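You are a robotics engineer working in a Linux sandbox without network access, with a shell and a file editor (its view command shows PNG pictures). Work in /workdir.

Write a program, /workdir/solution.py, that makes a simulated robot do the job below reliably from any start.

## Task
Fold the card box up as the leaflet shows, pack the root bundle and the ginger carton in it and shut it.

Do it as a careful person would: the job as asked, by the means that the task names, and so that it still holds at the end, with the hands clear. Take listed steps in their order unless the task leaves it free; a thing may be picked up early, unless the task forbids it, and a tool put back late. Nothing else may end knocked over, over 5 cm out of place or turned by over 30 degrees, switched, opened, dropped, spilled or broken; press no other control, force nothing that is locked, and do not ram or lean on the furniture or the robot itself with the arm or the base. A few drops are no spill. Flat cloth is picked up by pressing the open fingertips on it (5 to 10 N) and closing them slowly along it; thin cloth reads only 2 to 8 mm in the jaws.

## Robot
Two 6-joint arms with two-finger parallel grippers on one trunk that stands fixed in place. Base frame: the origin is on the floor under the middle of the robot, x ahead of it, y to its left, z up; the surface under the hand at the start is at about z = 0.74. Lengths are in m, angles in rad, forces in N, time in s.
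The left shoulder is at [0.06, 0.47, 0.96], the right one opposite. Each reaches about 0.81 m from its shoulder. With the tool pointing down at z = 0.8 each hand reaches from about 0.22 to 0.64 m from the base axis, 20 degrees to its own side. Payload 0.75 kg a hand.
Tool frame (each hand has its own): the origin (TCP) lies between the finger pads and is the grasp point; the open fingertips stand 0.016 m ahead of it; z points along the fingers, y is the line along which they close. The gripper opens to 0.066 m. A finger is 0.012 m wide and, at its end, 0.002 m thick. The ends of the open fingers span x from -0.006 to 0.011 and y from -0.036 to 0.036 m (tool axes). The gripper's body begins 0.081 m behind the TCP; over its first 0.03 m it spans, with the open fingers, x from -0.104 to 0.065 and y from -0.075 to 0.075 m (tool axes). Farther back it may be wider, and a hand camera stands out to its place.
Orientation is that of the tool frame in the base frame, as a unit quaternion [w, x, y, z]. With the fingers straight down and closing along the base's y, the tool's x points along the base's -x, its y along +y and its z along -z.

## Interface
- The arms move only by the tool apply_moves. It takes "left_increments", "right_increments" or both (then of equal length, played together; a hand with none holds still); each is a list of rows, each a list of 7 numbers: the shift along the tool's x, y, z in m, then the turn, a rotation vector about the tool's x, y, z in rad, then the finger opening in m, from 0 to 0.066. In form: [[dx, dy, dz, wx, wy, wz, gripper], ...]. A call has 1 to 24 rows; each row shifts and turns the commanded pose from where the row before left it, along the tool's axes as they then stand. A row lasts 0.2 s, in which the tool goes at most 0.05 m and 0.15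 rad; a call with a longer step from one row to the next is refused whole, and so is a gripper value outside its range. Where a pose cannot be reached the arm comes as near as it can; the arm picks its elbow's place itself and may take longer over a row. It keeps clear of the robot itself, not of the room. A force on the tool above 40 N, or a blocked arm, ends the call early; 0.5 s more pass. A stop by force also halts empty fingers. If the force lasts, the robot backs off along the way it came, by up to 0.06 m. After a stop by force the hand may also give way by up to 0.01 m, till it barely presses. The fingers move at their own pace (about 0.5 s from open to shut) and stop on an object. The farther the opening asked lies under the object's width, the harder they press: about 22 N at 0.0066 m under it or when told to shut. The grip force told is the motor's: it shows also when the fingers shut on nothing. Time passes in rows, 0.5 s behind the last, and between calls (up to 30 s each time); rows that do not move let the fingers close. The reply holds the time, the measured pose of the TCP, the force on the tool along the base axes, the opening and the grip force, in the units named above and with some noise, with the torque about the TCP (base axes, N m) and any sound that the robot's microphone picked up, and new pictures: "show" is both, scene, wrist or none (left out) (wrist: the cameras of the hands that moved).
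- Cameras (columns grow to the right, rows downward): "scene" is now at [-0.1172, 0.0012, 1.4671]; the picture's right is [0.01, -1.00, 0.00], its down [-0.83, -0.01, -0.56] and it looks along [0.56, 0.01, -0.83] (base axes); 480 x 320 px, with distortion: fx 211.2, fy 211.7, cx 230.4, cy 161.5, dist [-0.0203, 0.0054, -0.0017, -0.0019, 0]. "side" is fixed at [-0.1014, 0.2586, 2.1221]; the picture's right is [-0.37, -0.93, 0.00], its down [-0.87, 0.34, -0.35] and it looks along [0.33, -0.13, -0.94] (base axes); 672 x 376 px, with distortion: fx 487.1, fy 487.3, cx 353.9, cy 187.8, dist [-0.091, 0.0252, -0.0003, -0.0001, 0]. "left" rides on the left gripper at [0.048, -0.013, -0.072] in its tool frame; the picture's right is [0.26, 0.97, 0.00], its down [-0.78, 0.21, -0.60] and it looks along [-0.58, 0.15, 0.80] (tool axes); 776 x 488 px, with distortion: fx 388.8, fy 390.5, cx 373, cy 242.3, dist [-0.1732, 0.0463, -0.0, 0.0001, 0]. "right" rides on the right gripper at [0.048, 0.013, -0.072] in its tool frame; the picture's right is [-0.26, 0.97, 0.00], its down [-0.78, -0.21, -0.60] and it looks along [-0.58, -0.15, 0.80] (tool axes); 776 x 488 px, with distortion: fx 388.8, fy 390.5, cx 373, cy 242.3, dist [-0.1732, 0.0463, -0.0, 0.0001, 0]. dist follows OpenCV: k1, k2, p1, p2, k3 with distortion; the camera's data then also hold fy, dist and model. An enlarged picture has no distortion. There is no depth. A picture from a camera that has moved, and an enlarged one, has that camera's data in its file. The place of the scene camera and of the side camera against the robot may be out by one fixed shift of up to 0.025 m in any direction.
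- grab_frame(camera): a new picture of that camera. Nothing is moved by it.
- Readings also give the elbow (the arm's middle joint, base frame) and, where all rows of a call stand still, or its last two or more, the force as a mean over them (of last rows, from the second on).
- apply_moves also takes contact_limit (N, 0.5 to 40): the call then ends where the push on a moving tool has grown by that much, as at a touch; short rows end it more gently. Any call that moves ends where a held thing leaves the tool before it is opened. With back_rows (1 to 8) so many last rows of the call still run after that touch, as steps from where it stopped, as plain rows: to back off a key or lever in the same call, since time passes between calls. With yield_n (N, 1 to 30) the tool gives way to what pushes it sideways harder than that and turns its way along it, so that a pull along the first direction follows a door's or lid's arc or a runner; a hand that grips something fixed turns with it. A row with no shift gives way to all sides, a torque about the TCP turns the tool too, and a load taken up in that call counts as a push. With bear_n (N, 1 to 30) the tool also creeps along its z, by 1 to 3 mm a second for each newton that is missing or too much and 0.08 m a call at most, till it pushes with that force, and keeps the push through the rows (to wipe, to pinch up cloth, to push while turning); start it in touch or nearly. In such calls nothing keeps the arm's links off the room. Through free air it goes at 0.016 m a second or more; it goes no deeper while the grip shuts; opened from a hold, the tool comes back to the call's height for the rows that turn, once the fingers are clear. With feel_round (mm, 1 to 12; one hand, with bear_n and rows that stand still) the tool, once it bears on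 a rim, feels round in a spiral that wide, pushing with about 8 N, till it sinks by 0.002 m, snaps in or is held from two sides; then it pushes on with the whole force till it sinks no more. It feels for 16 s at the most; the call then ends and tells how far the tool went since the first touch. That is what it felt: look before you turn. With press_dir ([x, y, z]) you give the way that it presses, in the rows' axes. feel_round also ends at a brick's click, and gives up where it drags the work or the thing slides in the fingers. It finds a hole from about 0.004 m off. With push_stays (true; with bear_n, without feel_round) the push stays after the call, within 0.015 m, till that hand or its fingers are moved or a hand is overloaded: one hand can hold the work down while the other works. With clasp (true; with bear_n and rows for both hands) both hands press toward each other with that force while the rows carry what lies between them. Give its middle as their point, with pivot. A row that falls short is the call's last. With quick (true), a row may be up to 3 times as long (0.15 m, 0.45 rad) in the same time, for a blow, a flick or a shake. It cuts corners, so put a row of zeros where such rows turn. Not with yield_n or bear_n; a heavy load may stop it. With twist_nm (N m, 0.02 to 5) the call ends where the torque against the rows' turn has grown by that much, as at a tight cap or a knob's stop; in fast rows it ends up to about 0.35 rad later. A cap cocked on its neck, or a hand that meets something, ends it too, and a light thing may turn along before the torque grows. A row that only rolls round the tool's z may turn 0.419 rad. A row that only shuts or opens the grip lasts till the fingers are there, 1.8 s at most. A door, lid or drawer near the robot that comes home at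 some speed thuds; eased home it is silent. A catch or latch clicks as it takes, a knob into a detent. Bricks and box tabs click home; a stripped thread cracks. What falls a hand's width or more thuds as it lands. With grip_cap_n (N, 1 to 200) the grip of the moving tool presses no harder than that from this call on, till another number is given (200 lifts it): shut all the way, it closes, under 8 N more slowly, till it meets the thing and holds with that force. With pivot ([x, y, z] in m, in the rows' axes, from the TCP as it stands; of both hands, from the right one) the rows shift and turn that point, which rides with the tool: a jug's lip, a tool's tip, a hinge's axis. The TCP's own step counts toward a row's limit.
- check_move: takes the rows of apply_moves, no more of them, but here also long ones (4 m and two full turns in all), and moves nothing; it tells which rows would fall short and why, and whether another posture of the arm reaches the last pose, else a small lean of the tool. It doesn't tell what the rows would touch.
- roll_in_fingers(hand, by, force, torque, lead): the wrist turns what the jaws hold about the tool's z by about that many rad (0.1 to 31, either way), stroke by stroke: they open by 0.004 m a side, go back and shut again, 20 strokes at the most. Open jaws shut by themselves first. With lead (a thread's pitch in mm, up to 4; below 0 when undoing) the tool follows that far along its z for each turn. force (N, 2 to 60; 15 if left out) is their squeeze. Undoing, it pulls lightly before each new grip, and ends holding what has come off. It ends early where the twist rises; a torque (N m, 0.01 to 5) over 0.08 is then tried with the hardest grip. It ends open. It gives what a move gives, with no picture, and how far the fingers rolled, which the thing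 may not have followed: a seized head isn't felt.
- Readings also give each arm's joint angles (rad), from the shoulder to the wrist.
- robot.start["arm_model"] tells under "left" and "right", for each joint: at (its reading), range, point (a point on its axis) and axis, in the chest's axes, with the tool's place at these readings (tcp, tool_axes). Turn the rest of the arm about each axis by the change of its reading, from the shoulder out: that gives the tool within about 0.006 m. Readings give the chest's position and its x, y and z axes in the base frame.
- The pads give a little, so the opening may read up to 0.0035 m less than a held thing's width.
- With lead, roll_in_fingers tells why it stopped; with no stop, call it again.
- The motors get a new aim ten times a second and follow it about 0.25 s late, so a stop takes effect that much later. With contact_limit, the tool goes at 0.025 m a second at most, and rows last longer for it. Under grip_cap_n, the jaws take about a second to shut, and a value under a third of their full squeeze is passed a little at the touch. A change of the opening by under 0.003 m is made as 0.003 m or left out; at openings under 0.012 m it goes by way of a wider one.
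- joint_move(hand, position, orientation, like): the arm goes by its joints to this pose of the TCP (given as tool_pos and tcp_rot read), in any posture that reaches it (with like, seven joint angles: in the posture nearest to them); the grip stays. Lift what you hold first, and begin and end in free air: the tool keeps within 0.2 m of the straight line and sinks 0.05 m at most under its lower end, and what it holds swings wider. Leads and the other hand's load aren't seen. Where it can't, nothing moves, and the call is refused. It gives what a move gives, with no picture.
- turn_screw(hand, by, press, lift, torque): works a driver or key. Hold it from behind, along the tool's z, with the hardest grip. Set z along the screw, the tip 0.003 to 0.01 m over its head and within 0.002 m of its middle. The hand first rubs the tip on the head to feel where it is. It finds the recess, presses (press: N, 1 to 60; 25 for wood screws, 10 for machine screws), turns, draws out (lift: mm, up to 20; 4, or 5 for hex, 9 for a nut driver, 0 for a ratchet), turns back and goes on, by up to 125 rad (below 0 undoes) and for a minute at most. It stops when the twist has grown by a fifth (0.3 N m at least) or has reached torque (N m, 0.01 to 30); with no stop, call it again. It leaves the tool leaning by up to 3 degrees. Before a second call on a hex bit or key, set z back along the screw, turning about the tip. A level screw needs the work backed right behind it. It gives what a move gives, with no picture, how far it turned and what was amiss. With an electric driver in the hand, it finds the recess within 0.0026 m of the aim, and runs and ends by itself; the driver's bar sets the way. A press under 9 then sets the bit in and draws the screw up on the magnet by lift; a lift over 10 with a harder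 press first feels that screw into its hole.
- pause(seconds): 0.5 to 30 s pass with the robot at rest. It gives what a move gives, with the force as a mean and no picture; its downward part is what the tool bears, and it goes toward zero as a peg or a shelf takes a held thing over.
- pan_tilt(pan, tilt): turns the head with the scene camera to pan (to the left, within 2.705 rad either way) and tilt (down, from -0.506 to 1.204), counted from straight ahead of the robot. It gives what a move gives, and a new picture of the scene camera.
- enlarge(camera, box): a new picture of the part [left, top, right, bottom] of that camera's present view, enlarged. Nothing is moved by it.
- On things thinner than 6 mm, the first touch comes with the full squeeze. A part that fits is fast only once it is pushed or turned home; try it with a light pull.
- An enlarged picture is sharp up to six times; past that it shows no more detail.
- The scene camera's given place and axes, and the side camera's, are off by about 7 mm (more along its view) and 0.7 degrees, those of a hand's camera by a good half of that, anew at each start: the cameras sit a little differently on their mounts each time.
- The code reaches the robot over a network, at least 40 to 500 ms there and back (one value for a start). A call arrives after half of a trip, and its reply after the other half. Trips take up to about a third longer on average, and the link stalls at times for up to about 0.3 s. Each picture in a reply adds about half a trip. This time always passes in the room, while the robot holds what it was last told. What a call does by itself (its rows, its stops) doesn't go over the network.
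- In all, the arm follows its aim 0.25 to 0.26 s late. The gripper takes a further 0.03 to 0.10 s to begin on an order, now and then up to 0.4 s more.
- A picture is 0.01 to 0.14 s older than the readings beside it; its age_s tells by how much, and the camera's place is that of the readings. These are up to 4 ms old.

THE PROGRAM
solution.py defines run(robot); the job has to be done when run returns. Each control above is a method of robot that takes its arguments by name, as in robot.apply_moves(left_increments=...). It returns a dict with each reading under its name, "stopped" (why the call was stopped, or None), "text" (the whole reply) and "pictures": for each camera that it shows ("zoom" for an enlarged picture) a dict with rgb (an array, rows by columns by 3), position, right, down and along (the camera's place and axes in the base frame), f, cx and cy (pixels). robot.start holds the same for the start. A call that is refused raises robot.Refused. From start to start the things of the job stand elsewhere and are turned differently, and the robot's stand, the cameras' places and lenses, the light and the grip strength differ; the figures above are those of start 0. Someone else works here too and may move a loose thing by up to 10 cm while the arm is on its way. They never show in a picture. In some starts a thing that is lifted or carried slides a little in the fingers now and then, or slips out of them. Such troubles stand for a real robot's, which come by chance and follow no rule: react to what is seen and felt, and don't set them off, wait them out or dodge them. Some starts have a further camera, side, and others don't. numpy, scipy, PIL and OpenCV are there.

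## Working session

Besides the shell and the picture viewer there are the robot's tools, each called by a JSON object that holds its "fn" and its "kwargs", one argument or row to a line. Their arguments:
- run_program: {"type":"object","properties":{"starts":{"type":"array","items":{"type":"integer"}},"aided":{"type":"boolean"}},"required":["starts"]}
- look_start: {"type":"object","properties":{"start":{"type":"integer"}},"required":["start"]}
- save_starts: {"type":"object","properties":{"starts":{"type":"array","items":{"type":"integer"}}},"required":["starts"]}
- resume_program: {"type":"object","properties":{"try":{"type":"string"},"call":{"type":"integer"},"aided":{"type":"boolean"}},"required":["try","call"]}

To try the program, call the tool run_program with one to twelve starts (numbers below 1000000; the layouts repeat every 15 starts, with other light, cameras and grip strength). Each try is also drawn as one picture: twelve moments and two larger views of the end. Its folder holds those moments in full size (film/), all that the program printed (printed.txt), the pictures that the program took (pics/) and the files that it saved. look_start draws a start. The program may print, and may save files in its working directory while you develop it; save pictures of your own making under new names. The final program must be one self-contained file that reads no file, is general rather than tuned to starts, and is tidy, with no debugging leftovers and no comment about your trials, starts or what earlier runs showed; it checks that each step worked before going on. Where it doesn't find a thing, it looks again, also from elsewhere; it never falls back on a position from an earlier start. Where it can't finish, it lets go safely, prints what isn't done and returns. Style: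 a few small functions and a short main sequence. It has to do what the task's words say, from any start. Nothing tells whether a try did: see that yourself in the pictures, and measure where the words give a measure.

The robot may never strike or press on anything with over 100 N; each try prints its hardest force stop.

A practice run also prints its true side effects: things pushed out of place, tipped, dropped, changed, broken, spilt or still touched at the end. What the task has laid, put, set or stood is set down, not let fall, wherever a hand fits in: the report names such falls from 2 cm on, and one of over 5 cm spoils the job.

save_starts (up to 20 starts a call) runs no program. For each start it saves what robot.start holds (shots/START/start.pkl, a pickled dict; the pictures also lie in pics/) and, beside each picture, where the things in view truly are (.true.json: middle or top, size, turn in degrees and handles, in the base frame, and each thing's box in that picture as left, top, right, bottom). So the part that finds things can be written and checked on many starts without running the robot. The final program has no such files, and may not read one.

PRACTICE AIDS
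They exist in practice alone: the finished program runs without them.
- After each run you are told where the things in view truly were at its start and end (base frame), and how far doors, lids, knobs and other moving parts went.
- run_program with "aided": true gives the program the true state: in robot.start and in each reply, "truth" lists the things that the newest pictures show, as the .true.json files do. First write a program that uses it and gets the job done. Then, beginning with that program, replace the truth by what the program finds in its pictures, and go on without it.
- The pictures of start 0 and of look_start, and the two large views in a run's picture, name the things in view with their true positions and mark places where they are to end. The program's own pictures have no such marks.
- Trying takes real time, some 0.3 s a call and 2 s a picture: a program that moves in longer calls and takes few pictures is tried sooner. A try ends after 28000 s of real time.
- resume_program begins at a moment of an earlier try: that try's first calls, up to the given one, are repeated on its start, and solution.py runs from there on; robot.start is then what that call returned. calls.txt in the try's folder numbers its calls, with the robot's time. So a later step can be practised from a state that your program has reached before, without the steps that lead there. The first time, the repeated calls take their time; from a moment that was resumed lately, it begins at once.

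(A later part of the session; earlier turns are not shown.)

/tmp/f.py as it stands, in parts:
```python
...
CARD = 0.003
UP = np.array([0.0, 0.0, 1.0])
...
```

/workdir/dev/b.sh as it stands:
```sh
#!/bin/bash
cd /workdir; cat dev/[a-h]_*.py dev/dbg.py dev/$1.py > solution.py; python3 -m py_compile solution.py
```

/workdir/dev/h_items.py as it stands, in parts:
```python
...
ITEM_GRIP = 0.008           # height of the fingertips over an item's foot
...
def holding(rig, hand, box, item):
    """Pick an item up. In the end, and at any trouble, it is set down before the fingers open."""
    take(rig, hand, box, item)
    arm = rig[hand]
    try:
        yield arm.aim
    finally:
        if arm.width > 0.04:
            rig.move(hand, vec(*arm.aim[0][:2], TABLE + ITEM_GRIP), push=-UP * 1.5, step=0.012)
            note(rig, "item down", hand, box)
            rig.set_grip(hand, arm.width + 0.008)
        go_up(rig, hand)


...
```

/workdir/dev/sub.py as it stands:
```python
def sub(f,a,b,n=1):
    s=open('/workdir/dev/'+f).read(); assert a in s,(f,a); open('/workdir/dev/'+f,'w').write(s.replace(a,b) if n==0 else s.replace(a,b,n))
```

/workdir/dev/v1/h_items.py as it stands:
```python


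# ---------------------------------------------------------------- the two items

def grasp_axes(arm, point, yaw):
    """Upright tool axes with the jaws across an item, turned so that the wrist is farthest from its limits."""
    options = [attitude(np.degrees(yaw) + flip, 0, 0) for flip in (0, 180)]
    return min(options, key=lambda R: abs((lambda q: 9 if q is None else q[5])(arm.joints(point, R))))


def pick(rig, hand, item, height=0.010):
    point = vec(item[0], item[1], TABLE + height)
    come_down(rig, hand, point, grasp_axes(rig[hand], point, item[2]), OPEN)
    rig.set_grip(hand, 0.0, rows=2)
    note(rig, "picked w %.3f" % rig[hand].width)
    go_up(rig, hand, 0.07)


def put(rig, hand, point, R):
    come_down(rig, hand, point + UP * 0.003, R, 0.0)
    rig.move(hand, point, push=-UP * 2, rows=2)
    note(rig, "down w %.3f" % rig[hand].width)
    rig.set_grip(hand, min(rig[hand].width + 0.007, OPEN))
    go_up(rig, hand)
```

View /tmp/m.png

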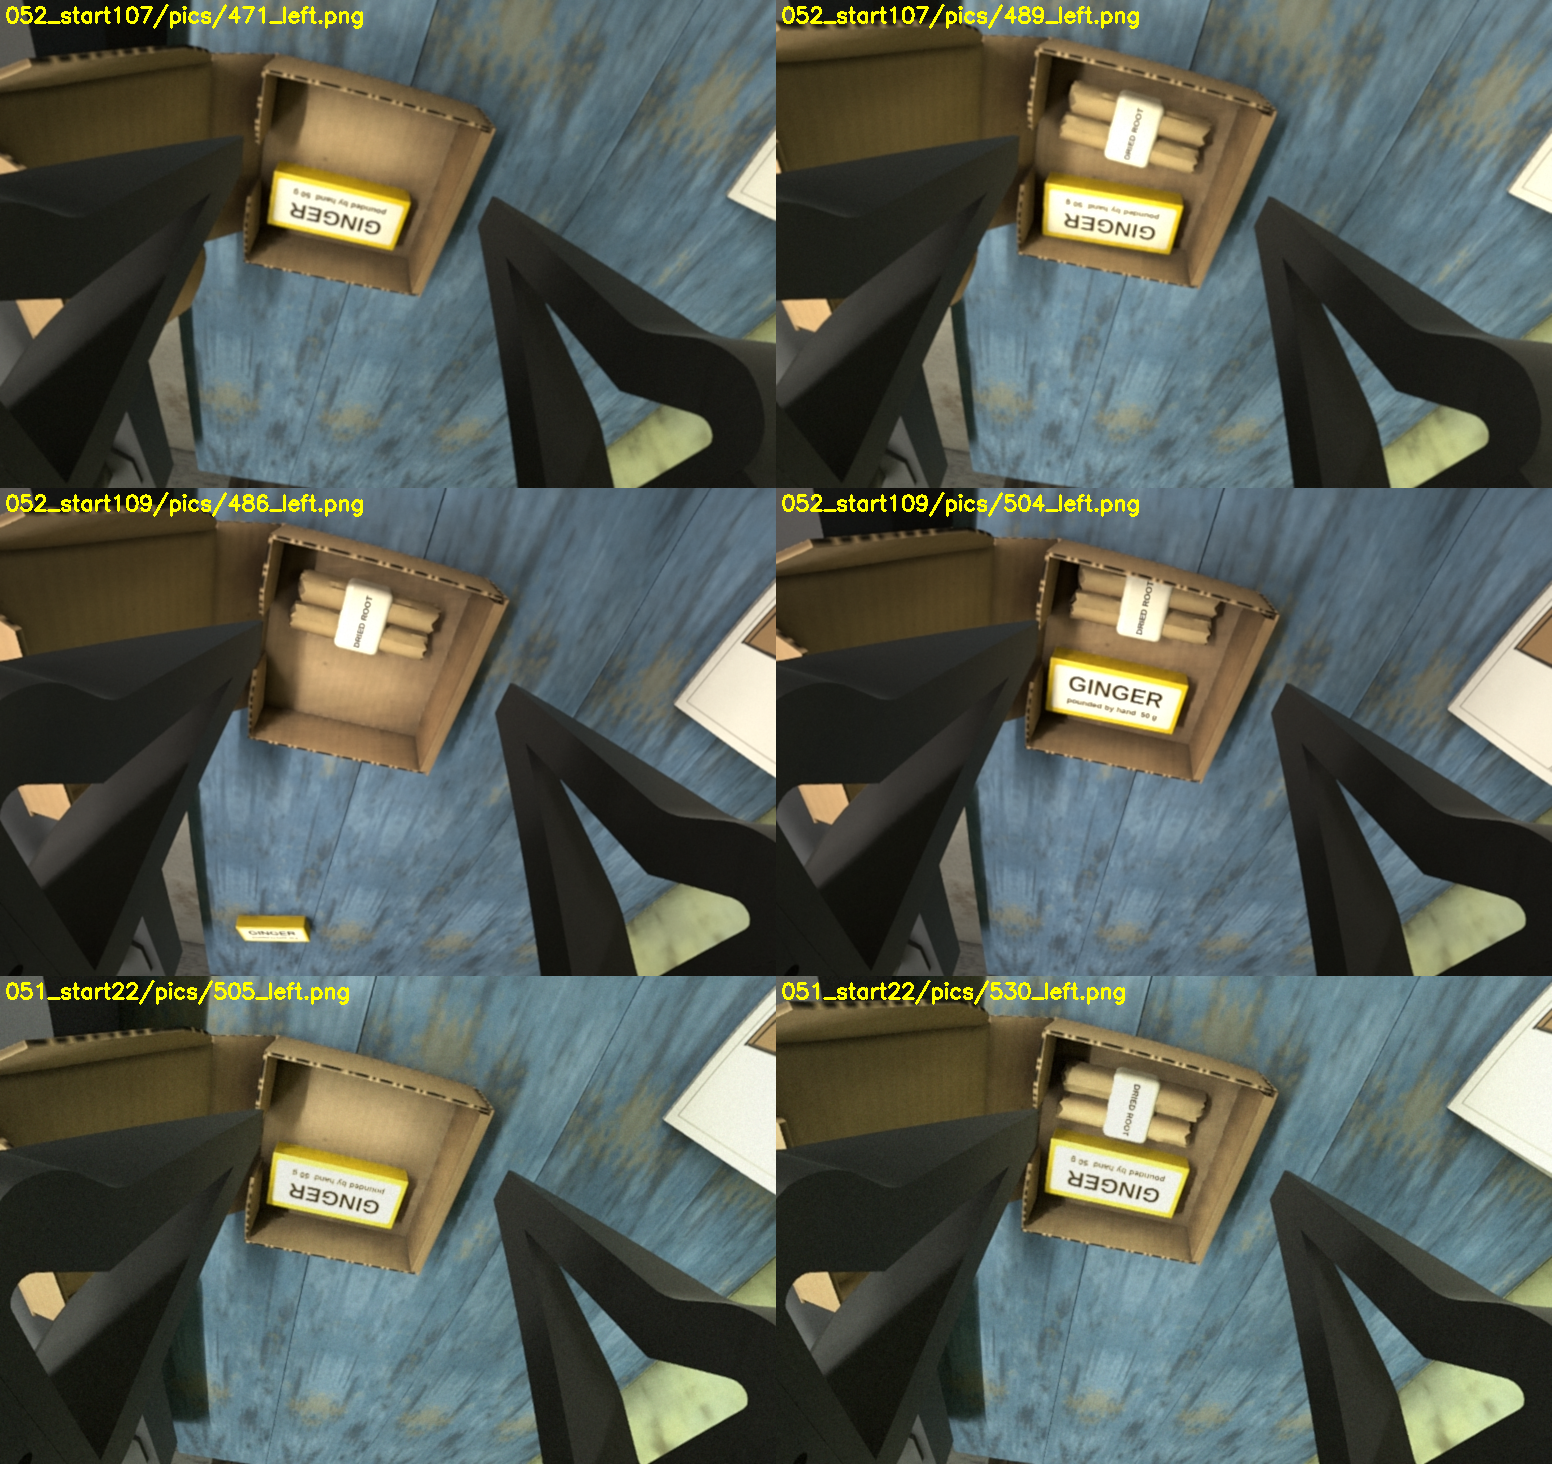

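```bash
cd /workdir; python3 - <<'E'
import sys; sys.path.insert(0,'/workdir/dev')
from sub import sub
sub('h_items.py','TABLE + ITEM_GRIP), push=-UP * 1.5, step=0.012)','TABLE + CARD + ITEM_GRIP), push=-UP * 2, step=0.012)')
sub('h_items.py','arm.width + 0.008','arm.width + 0.007')
E
grep -n -i "stop\|force" runs/052_start103/calls.txt | head; sed -n 1,5p runs/052_start103/calls.txt; ls runs/052_start103/ runs/052_start103/film; grep -h "sweep\|under #\|^touch\|^nipped" runs/051_*/log.txt runs/049*/log.txt | grep -v "w=\|wing\|lf=" | awk '$3=="l"' | cut -c1-110 | grep "sweep" | head -60
```

```text
1 1.7 s joint_move
2 4.3 s joint_move
3 4.4 s grab_frame
4 4.7 s grab_frame
5 5.4 s enlarge
runs/052_start103/:
calls.txt
film
film.png
pics
printed.txt
solution.py

runs/052_start103/film:
00_0s.png
01_29s.png
02_73s.png
03_111s.png
04_170s.png
05_239s.png
06_404s.png
07_563s.png
08_694s.png
09_823s.png
10_952s.png
11_1068s.png
sweep #160 l err [ 0.9 -1.1  1.1] F [-14.  -8.  13.] w 65.5 ls=136 lbe=-2 lfe=-2
sweep #166 l err [-0.3 -0.3 -1.1] F [-18.  -9.  12.] w 65.7 ls=137 lbe=-4 lfe=-4
sweep #198 l err [-0.7 -0.3 -1.1] F [-15.  -8.  12.] w 65.6 ls=136 lbe=-2 lfe=-2
sweep #153 l err [-0.7  1.2 -1.1] F [-16.  -9.  15.] w 65.8 ls=138 lbe=-4 lfe=-4
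sweep #124 l err [-0.2 -2.1 -0.7] F [-16. -10.  13.] w 65.5 ls=137 lfe=-4 lbe=-4
sweep #153 l err [ 0.1 -5.3 -4.9] F [-8. -7.  8.] w 66.0 
sweep #183 l err [ 0.3 -0.8  1.2] F [-12.  -9.  11.] w 65.7 ls=135 lfe=-1 lbe=-1
sweep #149 l err [ 0.4 -0.6 -0.1] F [-17. -11.  13.] w 65.6 ls=138 lfe=-5 lbe=-5
sweep #167 l err [-0.9 -0.6 -0.4] F [-16.  -9.  11.] w 65.5 ls=136 lfe=-3 lbe=-3
sweep #181 l err [-1.2 -1.3 -0.9] F [-17. -10.  11.] w 65.5 ls=137 lbe=-4 lfe=-4
sweep #148 l err [ 1.1 -0.1  1.1] F [-14.  -8.  11.] w 65.5 ls=136 lbe=-2 lfe=-2
sweep #163 l err [-2.7 -0.2 -1.6] F [-16.  -9.  13.] w 65.6 ls=137 lbe=-4 lfe=-4
sweep #146 l err [-0.6 -1.1 -0.1] F [-16. -11.  14.] w 65.5 ls=137 lfe=-4 lbe=-4
sweep #151 l err [-1.2 -0.2 -0.9] F [-15.  -7.  13.] w 65.7 ls=137 lbe=-4 lfe=-4
sweep #187 l err [-1.5  0.3 -0.9] F [-18.  -9.  13.] w 65.5 ls=137 lbe=-4 lfe=-4
sweep #132 l err [-1.6  0.1 -2.4] F [-17. -11.  14.] w 65.8 ls=137 lbe=-4 lfe=-4
sweep #140 l err [0.5 0.8 1. ] F [-15. -10.  13.] w 65.5 ls=138 lbe=-4 lfe=-4
sweep #150 l err [ 0.4 -2.2  1.1] F [-17. -10.  12.] w 65.7 ls=138 lfe=-5 lbe=-5
sweep #141 l err [ 0.8 -1.4  0.9] F [-13.  -6.  13.] w 65.8 ls=137 lfe=-3 lbe=-3
sweep #169 l err [-0.9  0.  -1.2] F [-16.  -7.  12.] w 65.7 ls=138 lbe=-5 lfe=-5
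sweep #138 l err [-0.9 -0.7 -1.1] F [-14. -12.  13.] w 65.5 ls=136 lbe=-3 lfe=-3
sweep #185 l err [ 0.4 -0.9  0.1] F [-15.  -8.  14.] w 65.5 ls=138 lbe=-6 lfe=-6
sweep #129 l err [ 0.1 -1.2 -1.1] F [-15. -10.  13.] w 65.7 ls=137 lfe=-3 lbe=-3
sweep #148 l err [-1.1 -0.9  1. ] F [-13. -10.  12.] w 65.7 ls=136 lbe=-2 lfe=-2
sweep #137 l err [-1.6 -1.2 -0.7] F [-15. -11.  12.] w 65.5 ls=136 lfe=-1 lbe=-1
```

```bash
cd /workdir; cp solution.py dev/final_052.txt; cat dev/e0.py; dev/b.sh e0
```

```text
(no output)
```

{"fn": "run_program", "kwargs": {
  "starts": [102,103,107,108,111,112,113,114,115,116,117,118],
  "aided": true
}}

```text
start 102: the program ran to its end; ended at 985 s after 452 calls; force stops 1, the hardest at 47 N; side effects: none; picture: runs/053_start102/film.png
truly, at the start (base frame, m): card box middle [0.343, -0.003, 0.741], turned -110.0 degrees; root bundle middle [0.362, 0.239, 0.751], turned -68.0 degrees; card box inside top [0.344, -0.004, 0.743], turned -110.0 degrees; ginger carton middle [0.372, -0.256, 0.75], turned -83.0 degrees; card box left side middle [0.378, 0.091, 0.741], turned to -0.0 degrees (shut 90.0, open 0.0); card box left back ear middle [0.472, 0.056, 0.741], turned to 0.0 degrees (shut 90.0, open 0.0); card box left front ear middle [0.282, 0.127, 0.741], turned to -0.0 degrees (shut 90.0, open 0.0); card box right side middle [0.308, -0.097, 0.741], turned to -0.0 degrees (shut 90.0, open 0.0); card box right back ear middle [0.402, -0.132, 0.741], turned to 0.0 degrees (shut 90.0, open 0.0); card box back wall middle [0.437, -0.038, 0.741], turned to -0.0 degrees (shut 90.0, open 0.0); card box front wall middle [0.248, 0.032, 0.741], turned to -0.0 degrees (shut 90.0, open 0.0); card box wall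 top middle [0.223, 0.042, 0.741], turned to -0.0 degrees (shut 90.0, open 0.0); card box left lid wing middle [0.561, 0.012, 0.741], turned to 0.0 degrees (shut 90.0, open 0.0); card box right front ear middle [0.212, -0.061, 0.741], turned to -0.0 degrees (shut 90.0, open 0.0); card box inner wall middle [0.197, 0.051, 0.741], turned to 0.0 degrees (shut 90.0, open 0.0); card box right lid wing middle [0.498, -0.157, 0.741], turned to 0.0 degrees (shut 90.0, open 0.0)
truly, at the end (base frame, m): card box middle [0.439, 0.005, 0.741], turned 90.0 degrees; root bundle middle [0.432, 0.033, 0.754], turned -3.0 degrees; card box inside top [0.437, 0.005, 0.743], turned 90.0 degrees; ginger carton middle [0.432, -0.034, 0.753], turned -179.0 degrees
truly, parts that move: card box left side turns from 90 (shut) to 0 (open) degrees: -0 at the start, -0 to 141.7 on the way, 89.5 at the end; card box left back ear turns from 90 (shut) to 0 (open) degrees: 0 at the start, -15 to 148.1 on the way, 90 at the end; card box left front ear turns from 90 (shut) to 0 (open) degrees: -0 at the start, -15 to 151.5 on the way, 89.6 at the end; card box right side turns from 90 (shut) to 0 (open) degrees: -0 at the start, -0 to 144 on the way, 89.5 at the end; card box right back ear turns from 90 (shut) to 0 (open) degrees: 0 at the start, -22.1 to 148.2 on the way, 90 at the end; card box back wall turns from 90 (shut) to 0 (open) degrees: -0 at the start, -2.4 to 90.5 on the way, 90.5 at the end; card box front wall turns from 90 (shut) to 0 (open) degrees: -0 at the start, -0.5 to 90.8 on the way, 89.5 at the end; card box wall top turns from 90 (shut) to 0 (open) degrees: -0 at the start, -0 to 98.7 on the way, 81.8 at the end
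Trouble: the item is not in the right hand
The box is folded, packed and shut.

start 103: the program ran to its end; ended at 1024 s after 443 calls; force stops 0; side effects: none; picture: runs/053_start103/film.png
truly, at the start (base frame, m): card box middle [0.285, 0.094, 0.741], turned -97.0 degrees; root bundle middle [0.488, 0.332, 0.751], turned 52.0 degrees; card box inside top [0.287, 0.093, 0.743], turned -97.0 degrees; ginger carton middle [0.369, -0.083, 0.75], turned -7.0 degrees; card box right side middle [0.273, -0.006, 0.741], turned to -0.0 degrees (shut 90.0, open 0.0); card box right back ear middle [0.373, -0.018, 0.741], turned to 0.0 degrees (shut 90.0, open 0.0); card box left side middle [0.297, 0.194, 0.741], turned to -0.0 degrees (shut 90.0, open 0.0); card box right front ear middle [0.172, 0.006, 0.741], turned to -0.0 degrees (shut 90.0, open 0.0); card box left back ear middle [0.397, 0.181, 0.741], turned to 0.0 degrees (shut 90.0, open 0.0); card box back wall middle [0.385, 0.082, 0.741], turned to -0.0 degrees (shut 90.0, open 0.0); card box front wall middle [0.185, 0.106, 0.741], turned to -0.0 degrees (shut 90.0, open 0.0); card box left front ear middle [0.196, 0.206, 0.741], turned to -0.0 degrees (shut 90.0, open 0.0); card box right lid wing middle [0.472, -0.02, 0.741], turned to 0.0 degrees (shut 90.0, open 0.0); card box left lid wing middle [0.494, 0.16, 0.741], turned to 0.0 degrees (shut 90.0, open 0.0); card box lid middle [0.48, 0.07, 0.741], turned to 0.0 degrees (shut 90.0, open 0.0); card box lid flap middle [0.57, 0.059, 0.741], turned to 0.0 degrees (shut 90.0, open 0.0)
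truly, at the end (base frame, m): card box middle [0.435, -0.004, 0.741], turned 89.0 degrees; root bundle middle [0.427, 0.025, 0.754], turned -2.0 degrees; card box inside top [0.433, -0.004, 0.743], turned 89.0 degrees; ginger carton middle [0.425, -0.041, 0.753], turned 0.0 degrees
truly, parts that move: card box right side turns from 90 (shut) to 0 (open) degrees: -0 at the start, -0.3 to 143.1 on the way, 89.4 at the end; card box right back ear turns from 90 (shut) to 0 (open) degrees: 0 at the start, -19.7 to 149.4 on the way, 90 at the end; card box left side turns from 90 (shut) to 0 (open) degrees: -0 at the start, -0.1 to 139.2 on the way, 89.3 at the end; card box right front ear turns from 90 (shut) to 0 (open) degrees: -0 at the start, -19.7 to 150.6 on the way, 89.6 at the end; card box left back ear turns from 90 (shut) to 0 (open) degrees: 0 at the start, -9.7 to 152.7 on the way, 89.9 at the end; card box back wall turns from 90 (shut) to 0 (open) degrees: -0 at the start, -2.3 to 90.5 on the way, 90.5 at the end; card box front wall turns from 90 (shut) to 0 (open) degrees: -0 at the start, -0 to 90.9 on the way, 89.5 at the end; card box left front ear turns from 90 (shut) to 0 (open) degrees: -0 at the start, -9.8 to 151 on the way, 89.6 at the end
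The box is folded, packed and shut.

start 107: the program ran to its end; ended at 1340 s after 505 calls; force stops 0; side effects: none; picture: runs/053_start107/film.png
truly, at the start (base frame, m): card box middle [0.499, 0.013, 0.741], turned 9.0 degrees; root bundle middle [0.47, 0.422, 0.751], turned -89.0 degrees; card box inside top [0.499, 0.015, 0.743], turned 9.0 degrees; ginger carton middle [0.331, -0.305, 0.75], turned 144.0 degrees; card box left front ear middle [0.416, -0.104, 0.741], turned to -0.0 degrees (shut 90.0, open 0.0); card box left side middle [0.4, -0.003, 0.741], turned to -0.0 degrees (shut 90.0, open 0.0); card box left lid wing middle [0.377, 0.195, 0.741], turned to 0.0 degrees (shut 90.0, open 0.0); card box left back ear middle [0.383, 0.096, 0.741], turned to 0.0 degrees (shut 90.0, open 0.0); card box front wall middle [0.515, -0.086, 0.741], turned to -0.0 degrees (shut 90.0, open 0.0); card box wall top middle [0.52, -0.113, 0.741], turned to -0.0 degrees (shut 90.0, open 0.0); card box inner wall middle [0.524, -0.14, 0.741], turned to 0.0 degrees (shut 90.0, open 0.0); card box lid middle [0.467, 0.207, 0.741], turned to 0.0 degrees (shut 90.0, open 0.0); card box back wall middle [0.482, 0.112, 0.741], turned to -0.0 degrees (shut 90.0, open 0.0); card box lid flap middle [0.452, 0.296, 0.741], turned to 0.0 degrees (shut 90.0, open 0.0); card box right lid wing middle [0.556, 0.224, 0.741], turned to 0.0 degrees (shut 90.0, open 0.0); card box right front ear middle [0.615, -0.072, 0.741], turned to -0.0 degrees (shut 90.0, open 0.0)
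truly, at the end (base frame, m): card box middle [0.48, -0.001, 0.741], turned 85.0 degrees; root bundle middle [0.476, 0.027, 0.754], turned -6.0 degrees; card box inside top [0.479, -0.001, 0.743], turned 85.0 degrees; ginger carton middle [0.468, -0.046, 0.753], turned 176.0 degrees
truly, parts that move: card box left front ear turns from 90 (shut) to 0 (open) degrees: -0 at the start, -13.1 to 150.6 on the way, 89.6 at the end; card box left side turns from 90 (shut) to 0 (open) degrees: -0 at the start, -0 to 140.8 on the way, 89.2 at the end; card box left lid wing turns from 90 (shut) to 0 (open) degrees: 0 at the start, -0.1 to 103.6 on the way, 87.7 at the end; card box left back ear turns from 90 (shut) to 0 (open) degrees: 0 at the start, -13.1 to 148 on the way, 90 at the end; card box front wall turns from 90 (shut) to 0 (open) degrees: -0 at the start, -0 to 91 on the way, 89.5 at the end; card box wall top turns from 90 (shut) to 0 (open) degrees: -0 at the start, -0.1 to 98.7 on the way, 81.7 at the end; card box inner wall turns from 90 (shut) to 0 (open) degrees: 0 at the start, 0 to 106 on the way, 97.4 at the end; card box lid turns from 90 (shut) to 0 (open) degrees: 0 at the start, -1.1 to 91.1 on the way, 91.1 at the end
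Trouble: the lid does not go right down
Trouble: the lid does not go right down
Trouble: the lid does not go right down
Trouble: the lid does not go right down
Stopped: the lid does not stay shut. Not done: shut the lid.

start 108: the program ran to its end; ended at 1068 s after 439 calls; force stops 0; side effects: none; picture: runs/053_start108/film.png
truly, at the start (base frame, m): card box middle [0.312, -0.006, 0.741], turned -72.0 degrees; root bundle middle [0.394, 0.244, 0.751], turned -130.0 degrees; card box inside top [0.313, -0.005, 0.743], turned -72.0 degrees; ginger carton middle [0.518, -0.225, 0.75], turned 176.0 degrees; card box left back ear middle [0.376, 0.121, 0.741], turned to 0.0 degrees (shut 90.0, open 0.0); card box left lid wing middle [0.474, 0.141, 0.741], turned to 0.0 degrees (shut 90.0, open 0.0); card box left side middle [0.281, 0.09, 0.741], turned to -0.0 degrees (shut 90.0, open 0.0); card box right side middle [0.342, -0.101, 0.741], turned to -0.0 degrees (shut 90.0, open 0.0); card box back wall middle [0.407, 0.025, 0.741], turned to -0.0 degrees (shut 90.0, open 0.0); card box right front ear middle [0.245, -0.133, 0.741], turned to -0.0 degrees (shut 90.0, open 0.0); card box lid middle [0.498, 0.054, 0.741], turned to 0.0 degrees (shut 90.0, open 0.0); card box right back ear middle [0.438, -0.071, 0.741], turned to 0.0 degrees (shut 90.0, open 0.0); card box front wall middle [0.216, -0.036, 0.741], turned to -0.0 degrees (shut 90.0, open 0.0); card box wall top middle [0.19, -0.045, 0.741], turned to -0.0 degrees (shut 90.0, open 0.0); card box left front ear middle [0.183, 0.059, 0.741], turned to -0.0 degrees (shut 90.0, open 0.0); card box inner wall middle [0.164, -0.053, 0.741], turned to 0.0 degrees (shut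 90.0, open 0.0)
truly, at the end (base frame, m): card box middle [0.443, -0.003, 0.741], turned 90.0 degrees; root bundle middle [0.439, 0.027, 0.754], turned 179.0 degrees; card box inside top [0.441, -0.003, 0.743], turned 90.0 degrees; ginger carton middle [0.431, -0.036, 0.753], turned -180.0 degrees; box leaflet middle [0.654, 0.437, 0.873], turned -86.0 degrees
truly, parts that move: card box left back ear turns from 90 (shut) to 0 (open) degrees: 0 at the start, -11.3 to 150.6 on the way, 90 at the end; card box left lid wing turns from 90 (shut) to 0 (open) degrees: 0 at the start, 0 to 98.4 on the way, 87.8 at the end; card box left side turns from 90 (shut) to 0 (open) degrees: -0 at the start, -0 to 140 on the way, 89.5 at the end; card box right side turns from 90 (shut) to 0 (open) degrees: -0 at the start, -0.1 to 144.5 on the way, 89.5 at the end; card box back wall turns from 90 (shut) to 0 (open) degrees: -0 at the start, -1.8 to 90.5 on the way, 90.5 at the end; card box right front ear turns from 90 (shut) to 0 (open) degrees: -0 at the start, -23.5 to 149.8 on the way, 89.6 at the end; card box lid turns from 90 (shut) to 0 (open) degrees: 0 at the start, -0.8 to 92.7 on the way, 92.7 at the end; card box right back ear turns from 90 (shut) to 0 (open) degrees: 0 at the start, -23.5 to 148.4 on the way, 90 at the end
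The box is folded, packed and shut.

start 111: the program ran to its end; ended at 1065 s after 434 calls; force stops 0; side effects: none; picture: runs/053_start111/film.png
truly, at the start (base frame, m): card box middle [0.327, 0.07, 0.741], turned -150.0 degrees; root bundle middle [0.342, 0.496, 0.751], turned -3.0 degrees; card box inside top [0.328, 0.068, 0.743], turned -150.0 degrees; ginger carton middle [0.462, -0.283, 0.75], turned 165.0 degrees; card box right back ear middle [0.291, -0.068, 0.741], turned to 0.0 degrees (shut 90.0, open 0.0); card box back wall middle [0.378, -0.018, 0.741], turned to -0.0 degrees (shut 90.0, open 0.0); card box right lid wing middle [0.349, -0.148, 0.741], turned to 0.0 degrees (shut 90.0, open 0.0); card box lid middle [0.426, -0.1, 0.741], turned to 0.0 degrees (shut 90.0, open 0.0); card box right side middle [0.24, 0.019, 0.741], turned to -0.0 degrees (shut 90.0, open 0.0); card box left lid wing middle [0.505, -0.057, 0.741], turned to 0.0 degrees (shut 90.0, open 0.0); card box lid flap middle [0.471, -0.179, 0.741], turned to 0.0 degrees (shut 90.0, open 0.0); card box left back ear middle [0.464, 0.033, 0.741], turned to 0.0 degrees (shut 90.0, open 0.0); card box left front ear middle [0.363, 0.209, 0.741], turned to -0.0 degrees (shut 90.0, open 0.0); card box left side middle [0.414, 0.12, 0.741], turned to -0.0 degrees (shut 90.0, open 0.0); card box wall top middle [0.263, 0.18, 0.741], turned to -0.0 degrees (shut 90.0, open 0.0); card box front wall middle [0.277, 0.157, 0.741], turned to -0.0 degrees (shut 90.0, open 0.0)
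truly, at the end (base frame, m): card box middle [0.443, -0.002, 0.741], turned 90.0 degrees; root bundle middle [0.436, 0.028, 0.754], turned -1.0 degrees; card box inside top [0.441, -0.002, 0.743], turned 90.0 degrees; ginger carton middle [0.436, -0.038, 0.753], turned -179.0 degrees; box leaflet middle [0.643, 0.408, 0.873], turned -93.0 degrees
truly, parts that move: card box right back ear turns from 90 (shut) to 0 (open) degrees: 0 at the start, -17.7 to 150 on the way, 89.9 at the end; card box back wall turns from 90 (shut) to 0 (open) degrees: -0 at the start, -2 to 90.5 on the way, 90.5 at the end; card box right lid wing turns from 90 (shut) to 0 (open) degrees: 0 at the start, 0 to 108.1 on the way, 87.7 at the end; card box lid turns from 90 (shut) to 0 (open) degrees: 0 at the start, -1 to 91 on the way, 91 at the end; card box right side turns from 90 (shut) to 0 (open) degrees: -0 at the start, -0.1 to 142.4 on the way, 89.3 at the end; card box left lid wing turns from 90 (shut) to 0 (open) degrees: 0 at the start, 0 to 99.1 on the way, 87.7 at the end; card box lid flap turns from 90 (shut) to 0 (open) degrees: 0 at the start, 0 to 172 on the way, 103.3 at the end; card box left back ear turns from 90 (shut) to 0 (open) degrees: 0 at the start, -19.7 to 148.6 on the way, 89.9 at the end
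The side- stands at only 37 degrees.
The box is folded, packed and shut.

start 112: the program ran to its end; ended at 1152 s after 450 calls; force stops 0; side effects: none; picture: runs/053_start112/film.png
truly, at the start (base frame, m): card box middle [0.378, 0.09, 0.741], turned -145.0 degrees; root bundle middle [0.434, 0.338, 0.751], turned 115.0 degrees; card box inside top [0.379, 0.088, 0.743], turned -145.0 degrees; ginger carton middle [0.38, -0.385, 0.75], turned 174.0 degrees; card box front wall middle [0.32, 0.172, 0.741], turned to -0.0 degrees (shut 90.0, open 0.0); card box left front ear middle [0.401, 0.231, 0.741], turned to -0.0 degrees (shut 90.0, open 0.0); card box wall top middle [0.304, 0.194, 0.741], turned to -0.0 degrees (shut 90.0, open 0.0); card box left side middle [0.461, 0.148, 0.741], turned to -0.0 degrees (shut 90.0, open 0.0); card box inner wall middle [0.289, 0.216, 0.741], turned to 0.0 degrees (shut 90.0, open 0.0); card box right front ear middle [0.237, 0.115, 0.741], turned to -0.0 degrees (shut 90.0, open 0.0); card box right side middle [0.296, 0.031, 0.741], turned to -0.0 degrees (shut 90.0, open 0.0); card box back wall middle [0.437, 0.007, 0.741], turned to -0.0 degrees (shut 90.0, open 0.0); card box left back ear middle [0.518, 0.066, 0.741], turned to 0.0 degrees (shut 90.0, open 0.0); card box right back ear middle [0.354, -0.05, 0.741], turned to 0.0 degrees (shut 90.0, open 0.0); card box right lid wing middle [0.42, -0.125, 0.741], turned to 0.0 degrees (shut 90.0, open 0.0); card box lid middle [0.492, -0.071, 0.741], turned to 0.0 degrees (shut 90.0, open 0.0)
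truly, at the end (base frame, m): card box middle [0.438, 0.004, 0.741], turned 91.0 degrees; root bundle middle [0.434, 0.033, 0.754], turned -179.0 degrees; card box inside top [0.436, 0.004, 0.743], turned 91.0 degrees; ginger carton middle [0.428, -0.033, 0.753], turned -180.0 degrees
truly, parts that move: card box front wall turns from 90 (shut) to 0 (open) degrees: -0 at the start, -0 to 90.8 on the way, 89.5 at the end; card box left front ear turns from 90 (shut) to 0 (open) degrees: -0 at the start, -16.2 to 151 on the way, 89.6 at the end; card box wall top turns from 90 (shut) to 0 (open) degrees: -0 at the start, -0 to 98.7 on the way, 81.9 at the end; card box left side turns from 90 (shut) to 0 (open) degrees: -0 at the start, -0 to 141.9 on the way, 89.5 at the end; card box inner wall turns from 90 (shut) to 0 (open) degrees: 0 at the start, 0 to 109.7 on the way, 97.2 at the end; card box right front ear turns from 90 (shut) to 0 (open) degrees: -0 at the start, -19.7 to 149.9 on the way, 89.6 at the end; card box right side turns from 90 (shut) to 0 (open) degrees: -0 at the start, -0.1 to 143.1 on the way, 89.5 at the end; card box back wall turns from 90 (shut) to 0 (open) degrees: -0 at the start, -2.7 to 90.5 on the way, 90.5 at the end
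The box is folded, packed and shut.

start 113: the program ran to its end; ended at 974 s after 444 calls; force stops 0; side effects: none; picture: runs/053_start113/film.png
truly, at the start (base frame, m): card box middle [0.403, 0.006, 0.741], turned -164.0 degrees; root bundle middle [0.356, 0.323, 0.751], turned -51.0 degrees; card box inside top [0.403, 0.004, 0.743], turned -164.0 degrees; ginger carton middle [0.389, -0.432, 0.75], turned 77.0 degrees; card box right lid wing middle [0.371, -0.21, 0.741], turned to 0.0 degrees (shut 90.0, open 0.0); card box lid middle [0.457, -0.183, 0.741], turned to 0.0 degrees (shut 90.0, open 0.0); card box right back ear middle [0.334, -0.118, 0.741], turned to 0.0 degrees (shut 90.0, open 0.0); card box back wall middle [0.431, -0.091, 0.741], turned to -0.0 degrees (shut 90.0, open 0.0); card box lid flap middle [0.483, -0.27, 0.741], turned to 0.0 degrees (shut 90.0, open 0.0); card box front wall middle [0.375, 0.103, 0.741], turned to -0.0 degrees (shut 90.0, open 0.0); card box wall top middle [0.367, 0.129, 0.741], turned to -0.0 degrees (shut 90.0, open 0.0); card box inner wall middle [0.36, 0.155, 0.741], turned to 0.0 degrees (shut 90.0, open 0.0); card box right front ear middle [0.278, 0.077, 0.741], turned to -0.0 degrees (shut 90.0, open 0.0); card box left lid wing middle [0.545, -0.16, 0.741], turned to 0.0 degrees (shut 90.0, open 0.0); card box right side middle [0.306, -0.022, 0.741], turned to -0.0 degrees (shut 90.0, open 0.0); card box left back ear middle [0.527, -0.062, 0.741], turned to 0.0 degrees (shut 90.0, open 0.0)
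truly, at the end (base frame, m): card box middle [0.446, -0.003, 0.741], turned 90.0 degrees; root bundle middle [0.441, 0.026, 0.754], turned -2.0 degrees; card box inside top [0.444, -0.003, 0.743], turned 90.0 degrees; ginger carton middle [0.436, -0.045, 0.753], turned -4.0 degrees
truly, parts that move: card box right lid wing turns from 90 (shut) to 0 (open) degrees: 0 at the start, -0.1 to 98.1 on the way, 87.7 at the end; card box lid turns from 90 (shut) to 0 (open) degrees: 0 at the start, -0.2 to 91.8 on the way, 91.8 at the end; card box right back ear turns from 90 (shut) to 0 (open) degrees: 0 at the start, -19.5 to 149.4 on the way, 90 at the end; card box back wall turns from 90 (shut) to 0 (open) degrees: -0 at the start, -1.1 to 90.5 on the way, 90.5 at the end; card box lid flap turns from 90 (shut) to 0 (open) degrees: 0 at the start, 0 to 172 on the way, 103.3 at the end; card box front wall turns from 90 (shut) to 0 (open) degrees: -0 at the start, -0.1 to 90.9 on the way, 89.5 at the end; card box wall top turns from 90 (shut) to 0 (open) degrees: -0 at the start, -0 to 98.6 on the way, 80.9 at the end; card box inner wall turns from 90 (shut) to 0 (open) degrees: 0 at the start, 0 to 109.5 on the way, 98.1 at the end
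The box is folded, packed and shut.

start 114: the program ran to its end; ended at 1123 s after 442 calls; force stops 0; side effects: none; picture: runs/053_start114/film.png
truly, at the start (base frame, m): card box middle [0.373, -0.105, 0.741], turned -125.0 degrees; root bundle middle [0.403, 0.124, 0.751], turned 165.0 degrees; card box inside top [0.375, -0.106, 0.743], turned -125.0 degrees; ginger carton middle [0.374, -0.375, 0.75], turned -88.0 degrees; card box wall top middle [0.269, -0.031, 0.741], turned to -0.0 degrees (shut 90.0, open 0.0); card box inner wall middle [0.247, -0.015, 0.741], turned to 0.0 degrees (shut 90.0, open 0.0); card box front wall middle [0.291, -0.047, 0.741], turned to -0.0 degrees (shut 90.0, open 0.0); card box left front ear middle [0.348, 0.036, 0.741], turned to -0.0 degrees (shut 90.0, open 0.0); card box right lid wing middle [0.483, -0.295, 0.741], turned to 0.0 degrees (shut 90.0, open 0.0); card box right back ear middle [0.397, -0.245, 0.741], turned to 0.0 degrees (shut 90.0, open 0.0); card box left side middle [0.432, -0.023, 0.741], turned to -0.0 degrees (shut 90.0, open 0.0); card box right front ear middle [0.232, -0.128, 0.741], turned to -0.0 degrees (shut 90.0, open 0.0); card box lid middle [0.533, -0.219, 0.741], turned to 0.0 degrees (shut 90.0, open 0.0); card box lid flap middle [0.607, -0.272, 0.741], turned to 0.0 degrees (shut 90.0, open 0.0); card box right side middle [0.315, -0.188, 0.741], turned to -0.0 degrees (shut 90.0, open 0.0); card box back wall middle [0.456, -0.164, 0.741], turned to -0.0 degrees (shut 90.0, open 0.0)
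truly, at the end (base frame, m): card box middle [0.437, -0.003, 0.741], turned 88.0 degrees; root bundle middle [0.435, 0.028, 0.754], turned 177.0 degrees; card box inside top [0.436, -0.003, 0.743], turned 88.0 degrees; ginger carton middle [0.431, -0.034, 0.753], turned 179.0 degrees
truly, parts that move: card box wall top turns from 90 (shut) to 0 (open) degrees: -0 at the start, -0 to 98.5 on the way, 80.7 at the end; card box inner wall turns from 90 (shut) to 0 (open) degrees: 0 at the start, 0 to 109.5 on the way, 98.4 at the end; card box front wall turns from 90 (shut) to 0 (open) degrees: -0 at the start, -0 to 91.1 on the way, 89.5 at the end; card box left front ear turns from 90 (shut) to 0 (open) degrees: -0 at the start, -11.9 to 152.1 on the way, 89.6 at the end; card box right lid wing turns from 90 (shut) to 0 (open) degrees: 0 at the start, 0 to 106.7 on the way, 87.7 at the end; card box right back ear turns from 90 (shut) to 0 (open) degrees: 0 at the start, -13.2 to 149.8 on the way, 89.9 at the end; card box left side turns from 90 (shut) to 0 (open) degrees: -0 at the start, -0.1 to 140.2 on the way, 89.3 at the end; card box right front ear turns from 90 (shut) to 0 (open) degrees: -0 at the start, -13.2 to 150.3 on the way, 89.6 at the end
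The box is folded, packed and shut.

start 115: the program ran to its end; ended at 1023 s after 454 calls; force stops 0; side effects: none; picture: runs/053_start115/film.png
truly, at the start (base frame, m): card box middle [0.457, -0.029, 0.741], turned -163.0 degrees; root bundle middle [0.342, 0.324, 0.751], turned 21.0 degrees; card box inside top [0.457, -0.031, 0.743], turned -163.0 degrees; ginger carton middle [0.592, -0.373, 0.75], turned 58.0 degrees; card box right front ear middle [0.33, 0.038, 0.741], turned to -0.0 degrees (shut 90.0, open 0.0); card box inner wall middle [0.411, 0.119, 0.741], turned to 0.0 degrees (shut 90.0, open 0.0); card box wall top middle [0.419, 0.093, 0.741], turned to -0.0 degrees (shut 90.0, open 0.0); card box right back ear middle [0.391, -0.155, 0.741], turned to 0.0 degrees (shut 90.0, open 0.0); card box front wall middle [0.427, 0.067, 0.741], turned to -0.0 degrees (shut 90.0, open 0.0); card box right side middle [0.361, -0.059, 0.741], turned to -0.0 degrees (shut 90.0, open 0.0); card box right lid wing middle [0.43, -0.247, 0.741], turned to 0.0 degrees (shut 90.0, open 0.0); card box back wall middle [0.487, -0.126, 0.741], turned to -0.0 degrees (shut 90.0, open 0.0); card box left front ear middle [0.522, 0.098, 0.741], turned to -0.0 degrees (shut 90.0, open 0.0); card box lid middle [0.516, -0.217, 0.741], turned to 0.0 degrees (shut 90.0, open 0.0); card box left side middle [0.553, 0.001, 0.741], turned to -0.0 degrees (shut 90.0, open 0.0); card box left back ear middle [0.583, -0.095, 0.741], turned to 0.0 degrees (shut 90.0, open 0.0)
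truly, at the end (base frame, m): card box middle [0.446, -0.001, 0.741], turned 90.0 degrees; root bundle middle [0.441, 0.031, 0.754], turned 0.0 degrees; card box inside top [0.444, -0.001, 0.743], turned 90.0 degrees; ginger carton middle [0.437, -0.035, 0.753], turned 0.0 degrees
truly, parts that move: card box right front ear turns from 90 (shut) to 0 (open) degrees: -0 at the start, -23.5 to 149.7 on the way, 89.6 at the end; card box inner wall turns from 90 (shut) to 0 (open) degrees: 0 at the start, 0 to 109.4 on the way, 98.5 at the end; card box wall top turns from 90 (shut) to 0 (open) degrees: -0 at the start, -0 to 98.7 on the way, 80.5 at the end; card box right back ear turns from 90 (shut) to 0 (open) degrees: 0 at the start, -23.5 to 150.8 on the way, 90 at the end; card box front wall turns from 90 (shut) to 0 (open) degrees: -0 at the start, -0 to 90.8 on the way, 89.5 at the end; card box right side turns from 90 (shut) to 0 (open) degrees: -0 at the start, -0 to 144.5 on the way, 89.5 at the end; card box right lid wing turns from 90 (shut) to 0 (open) degrees: 0 at the start, -0.1 to 108.1 on the way, 87.8 at the end; card box back wall turns from 90 (shut) to 0 (open) degrees: -0 at the start, -2.7 to 90.5 on the way, 90.5 at the end
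The box is folded, packed and shut.

start 116: the program ran to its end; ended at 1029 s after 462 calls; force stops 0; side effects: none; picture: runs/053_start116/film.png
truly, at the start (base frame, m): card box middle [0.377, 0.064, 0.741], turned 26.0 degrees; root bundle middle [0.38, 0.434, 0.751], turned -105.0 degrees; card box inside top [0.376, 0.066, 0.743], turned 26.0 degrees; ginger carton middle [0.513, -0.336, 0.75], turned -149.0 degrees; card box right back ear middle [0.424, 0.198, 0.741], turned to 0.0 degrees (shut 90.0, open 0.0); card box right lid wing middle [0.372, 0.283, 0.741], turned to 0.0 degrees (shut 90.0, open 0.0); card box back wall middle [0.333, 0.155, 0.741], turned to -0.0 degrees (shut 90.0, open 0.0); card box lid middle [0.292, 0.241, 0.741], turned to 0.0 degrees (shut 90.0, open 0.0); card box right side middle [0.468, 0.108, 0.741], turned to -0.0 degrees (shut 90.0, open 0.0); box leaflet middle [0.606, 0.383, 0.873], turned -89.0 degrees; card box left front ear middle [0.331, -0.072, 0.741], turned to -0.0 degrees (shut 90.0, open 0.0); card box lid flap middle [0.252, 0.323, 0.741], turned to 0.0 degrees (shut 90.0, open 0.0); card box inner wall middle [0.444, -0.075, 0.741], turned to 0.0 degrees (shut 90.0, open 0.0); card box wall top middle [0.433, -0.051, 0.741], turned to -0.0 degrees (shut 90.0, open 0.0); card box left lid wing middle [0.209, 0.205, 0.741], turned to 0.0 degrees (shut 90.0, open 0.0); card box front wall middle [0.421, -0.026, 0.741], turned to -0.0 degrees (shut 90.0, open 0.0)
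truly, at the end (base frame, m): card box middle [0.436, -0.003, 0.741], turned 87.0 degrees; root bundle middle [0.433, 0.026, 0.754], turned 176.0 degrees; card box inside top [0.434, -0.003, 0.743], turned 87.0 degrees; ginger carton middle [0.424, -0.043, 0.753], turned 178.0 degrees; box leaflet middle [0.606, 0.383, 0.873], turned -89.0 degrees
truly, parts that move: card box right back ear turns from 90 (shut) to 0 (open) degrees: 0 at the start, -14.7 to 150 on the way, 90 at the end; card box right lid wing turns from 90 (shut) to 0 (open) degrees: 0 at the start, 0 to 102.1 on the way, 87.7 at the end; card box back wall turns from 90 (shut) to 0 (open) degrees: -0 at the start, -1.9 to 90.5 on the way, 90.5 at the end; card box lid turns from 90 (shut) to 0 (open) degrees: 0 at the start, -1 to 91.5 on the way, 91.5 at the end; card box right side turns from 90 (shut) to 0 (open) degrees: -0 at the start, -0 to 141.6 on the way, 89.4 at the end; card box left front ear turns from 90 (shut) to 0 (open) degrees: -0 at the start, -23.3 to 148.6 on the way, 89.6 at the end; card box lid flap turns from 90 (shut) to 0 (open) degrees: 0 at the start, 0 to 168.3 on the way, 100.8 at the end; card box inner wall turns from 90 (shut) to 0 (open) degrees: 0 at the start, 0 to 107.7 on the way, 98.2 at the end
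The box is folded, packed and shut.

start 117: the program ran to its end; ended at 1173 s after 466 calls; force stops 0; side effects: none; picture: runs/053_start117/film.png
truly, at the start (base frame, m): card box middle [0.343, -0.003, 0.741], turned -110.0 degrees; root bundle middle [0.362, 0.239, 0.751], turned -68.0 degrees; card box inside top [0.344, -0.004, 0.743], turned -110.0 degrees; ginger carton middle [0.372, -0.256, 0.75], turned -83.0 degrees; card box right side middle [0.308, -0.097, 0.741], turned to -0.0 degrees (shut 90.0, open 0.0); card box right back ear middle [0.402, -0.132, 0.741], turned to 0.0 degrees (shut 90.0, open 0.0); card box back wall middle [0.437, -0.038, 0.741], turned to -0.0 degrees (shut 90.0, open 0.0); card box right front ear middle [0.212, -0.061, 0.741], turned to -0.0 degrees (shut 90.0, open 0.0); card box right lid wing middle [0.498, -0.157, 0.741], turned to 0.0 degrees (shut 90.0, open 0.0); card box front wall middle [0.248, 0.032, 0.741], turned to -0.0 degrees (shut 90.0, open 0.0); card box lid middle [0.527, -0.072, 0.741], turned to 0.0 degrees (shut 90.0, open 0.0); card box wall top middle [0.223, 0.042, 0.741], turned to -0.0 degrees (shut 90.0, open 0.0); card box left side middle [0.378, 0.091, 0.741], turned to -0.0 degrees (shut 90.0, open 0.0); card box left front ear middle [0.282, 0.127, 0.741], turned to -0.0 degrees (shut 90.0, open 0.0); card box inner wall middle [0.197, 0.051, 0.741], turned to 0.0 degrees (shut 90.0, open 0.0); card box left back ear middle [0.472, 0.056, 0.741], turned to 0.0 degrees (shut 90.0, open 0.0)
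truly, at the end (base frame, m): card box middle [0.438, 0.003, 0.741], turned 89.0 degrees; root bundle middle [0.431, 0.032, 0.754], turned -2.0 degrees; card box inside top [0.436, 0.003, 0.743], turned 89.0 degrees; ginger carton middle [0.43, -0.035, 0.753], turned 180.0 degrees
truly, parts that move: card box right side turns from 90 (shut) to 0 (open) degrees: -0 at the start, -0 to 142.6 on the way, 89.4 at the end; card box right back ear turns from 90 (shut) to 0 (open) degrees: 0 at the start, -18.2 to 148.6 on the way, 89.8 at the end; card box back wall turns from 90 (shut) to 0 (open) degrees: -0 at the start, -1.9 to 90.5 on the way, 90.4 at the end; card box right front ear turns from 90 (shut) to 0 (open) degrees: -0 at the start, -18.3 to 150.9 on the way, 89.6 at the end; card box right lid wing turns from 90 (shut) to 0 (open) degrees: 0 at the start, 0 to 102.2 on the way, 87.8 at the end; card box front wall turns from 90 (shut) to 0 (open) degrees: -0 at the start, -0 to 90.8 on the way, 89.5 at the end; card box lid turns from 90 (shut) to 0 (open) degrees: 0 at the start, -0.9 to 92.5 on the way, 92.5 at the end; card box wall top turns from 90 (shut) to 0 (open) degrees: -0 at the start, -0 to 98.7 on the way, 81.3 at the end
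Trouble: the item is not in the right hand
Trouble: stopped in row 7 (left hand): the held thing left the tool; the commanded pose is now the measured one
Trouble: the box is no longer where it was
The back stands at only 50 degrees.
The box is folded, packed and shut.

start 118: the program ran to its end; ended at 35 s after 23 calls; force stops 0; side effects: none; picture: runs/053_start118/film.png
truly, at the start (base frame, m): card box middle [0.285, 0.094, 0.741], turned -97.0 degrees; root bundle middle [0.488, 0.332, 0.751], turned 52.0 degrees; card box inside top [0.287, 0.093, 0.743], turned -97.0 degrees; ginger carton middle [0.369, -0.083, 0.75], turned -7.0 degrees; card box left back ear middle [0.397, 0.181, 0.741], turned to 0.0 degrees (shut 90.0, open 0.0); card box left side middle [0.297, 0.194, 0.741], turned to -0.0 degrees (shut 90.0, open 0.0); card box right back ear middle [0.373, -0.018, 0.741], turned to 0.0 degrees (shut 90.0, open 0.0); card box right side middle [0.273, -0.006, 0.741], turned to -0.0 degrees (shut 90.0, open 0.0); card box left lid wing middle [0.494, 0.16, 0.741], turned to 0.0 degrees (shut 90.0, open 0.0); card box right lid wing middle [0.472, -0.02, 0.741], turned to 0.0 degrees (shut 90.0, open 0.0); card box left front ear middle [0.196, 0.206, 0.741], turned to -0.0 degrees (shut 90.0, open 0.0); card box back wall middle [0.385, 0.082, 0.741], turned to -0.0 degrees (shut 90.0, open 0.0); card box right front ear middle [0.172, 0.006, 0.741], turned to -0.0 degrees (shut 90.0, open 0.0); card box lid middle [0.48, 0.07, 0.741], turned to 0.0 degrees (shut 90.0, open 0.0); card box front wall middle [0.185, 0.106, 0.741], turned to -0.0 degrees (shut 90.0, open 0.0); card box lid flap middle [0.57, 0.059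, 0.741], turned to 0.0 degrees (shut 90.0, open 0.0)
truly, at the end (base frame, m): card box middle [0.285, 0.094, 0.741], turned -97.0 degrees; root bundle middle [0.488, 0.332, 0.751], turned 52.0 degrees; card box inside top [0.287, 0.093, 0.743], turned -97.0 degrees; ginger carton middle [0.369, -0.083, 0.75], turned -7.0 degrees; card box left front ear middle [0.196, 0.206, 0.741], turned to -0.0 degrees (shut 90.0, open 0.0); card box left side middle [0.297, 0.194, 0.741], turned to -0.0 degrees (shut 90.0, open 0.0)
truly, parts that move: card box left back ear turns from 90 (shut) to 0 (open) degrees: 0 at the start, 0 to 0 on the way, 0 at the end; card box left side turns from 90 (shut) to 0 (open) degrees: -0 at the start, -0 to -0 on the way, -0 at the end; card box right back ear turns from 90 (shut) to 0 (open) degrees: 0 at the start, 0 to 0 on the way, 0 at the end; card box right side turns from 90 (shut) to 0 (open) degrees: -0 at the start, -0 to -0 on the way, -0 at the end; card box left lid wing turns from 90 (shut) to 0 (open) degrees: 0 at the start, 0 to 0 on the way, 0 at the end; card box right lid wing turns from 90 (shut) to 0 (open) degrees: 0 at the start, 0 to 0 on the way, 0 at the end; card box left front ear turns from 90 (shut) to 0 (open) degrees: -0 at the start, -0 to -0 on the way, -0 at the end; card box back wall turns from 90 (shut) to 0 (open) degrees: -0 at the start, -0 to -0 on the way, -0 at the end
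Stopped: the flat box is not to be seen. Not done: find the box; put the two items aside; lay the flat box ready; fold the sides up; fold the ears in; roll the front wall over; fold the lid's wings an
```

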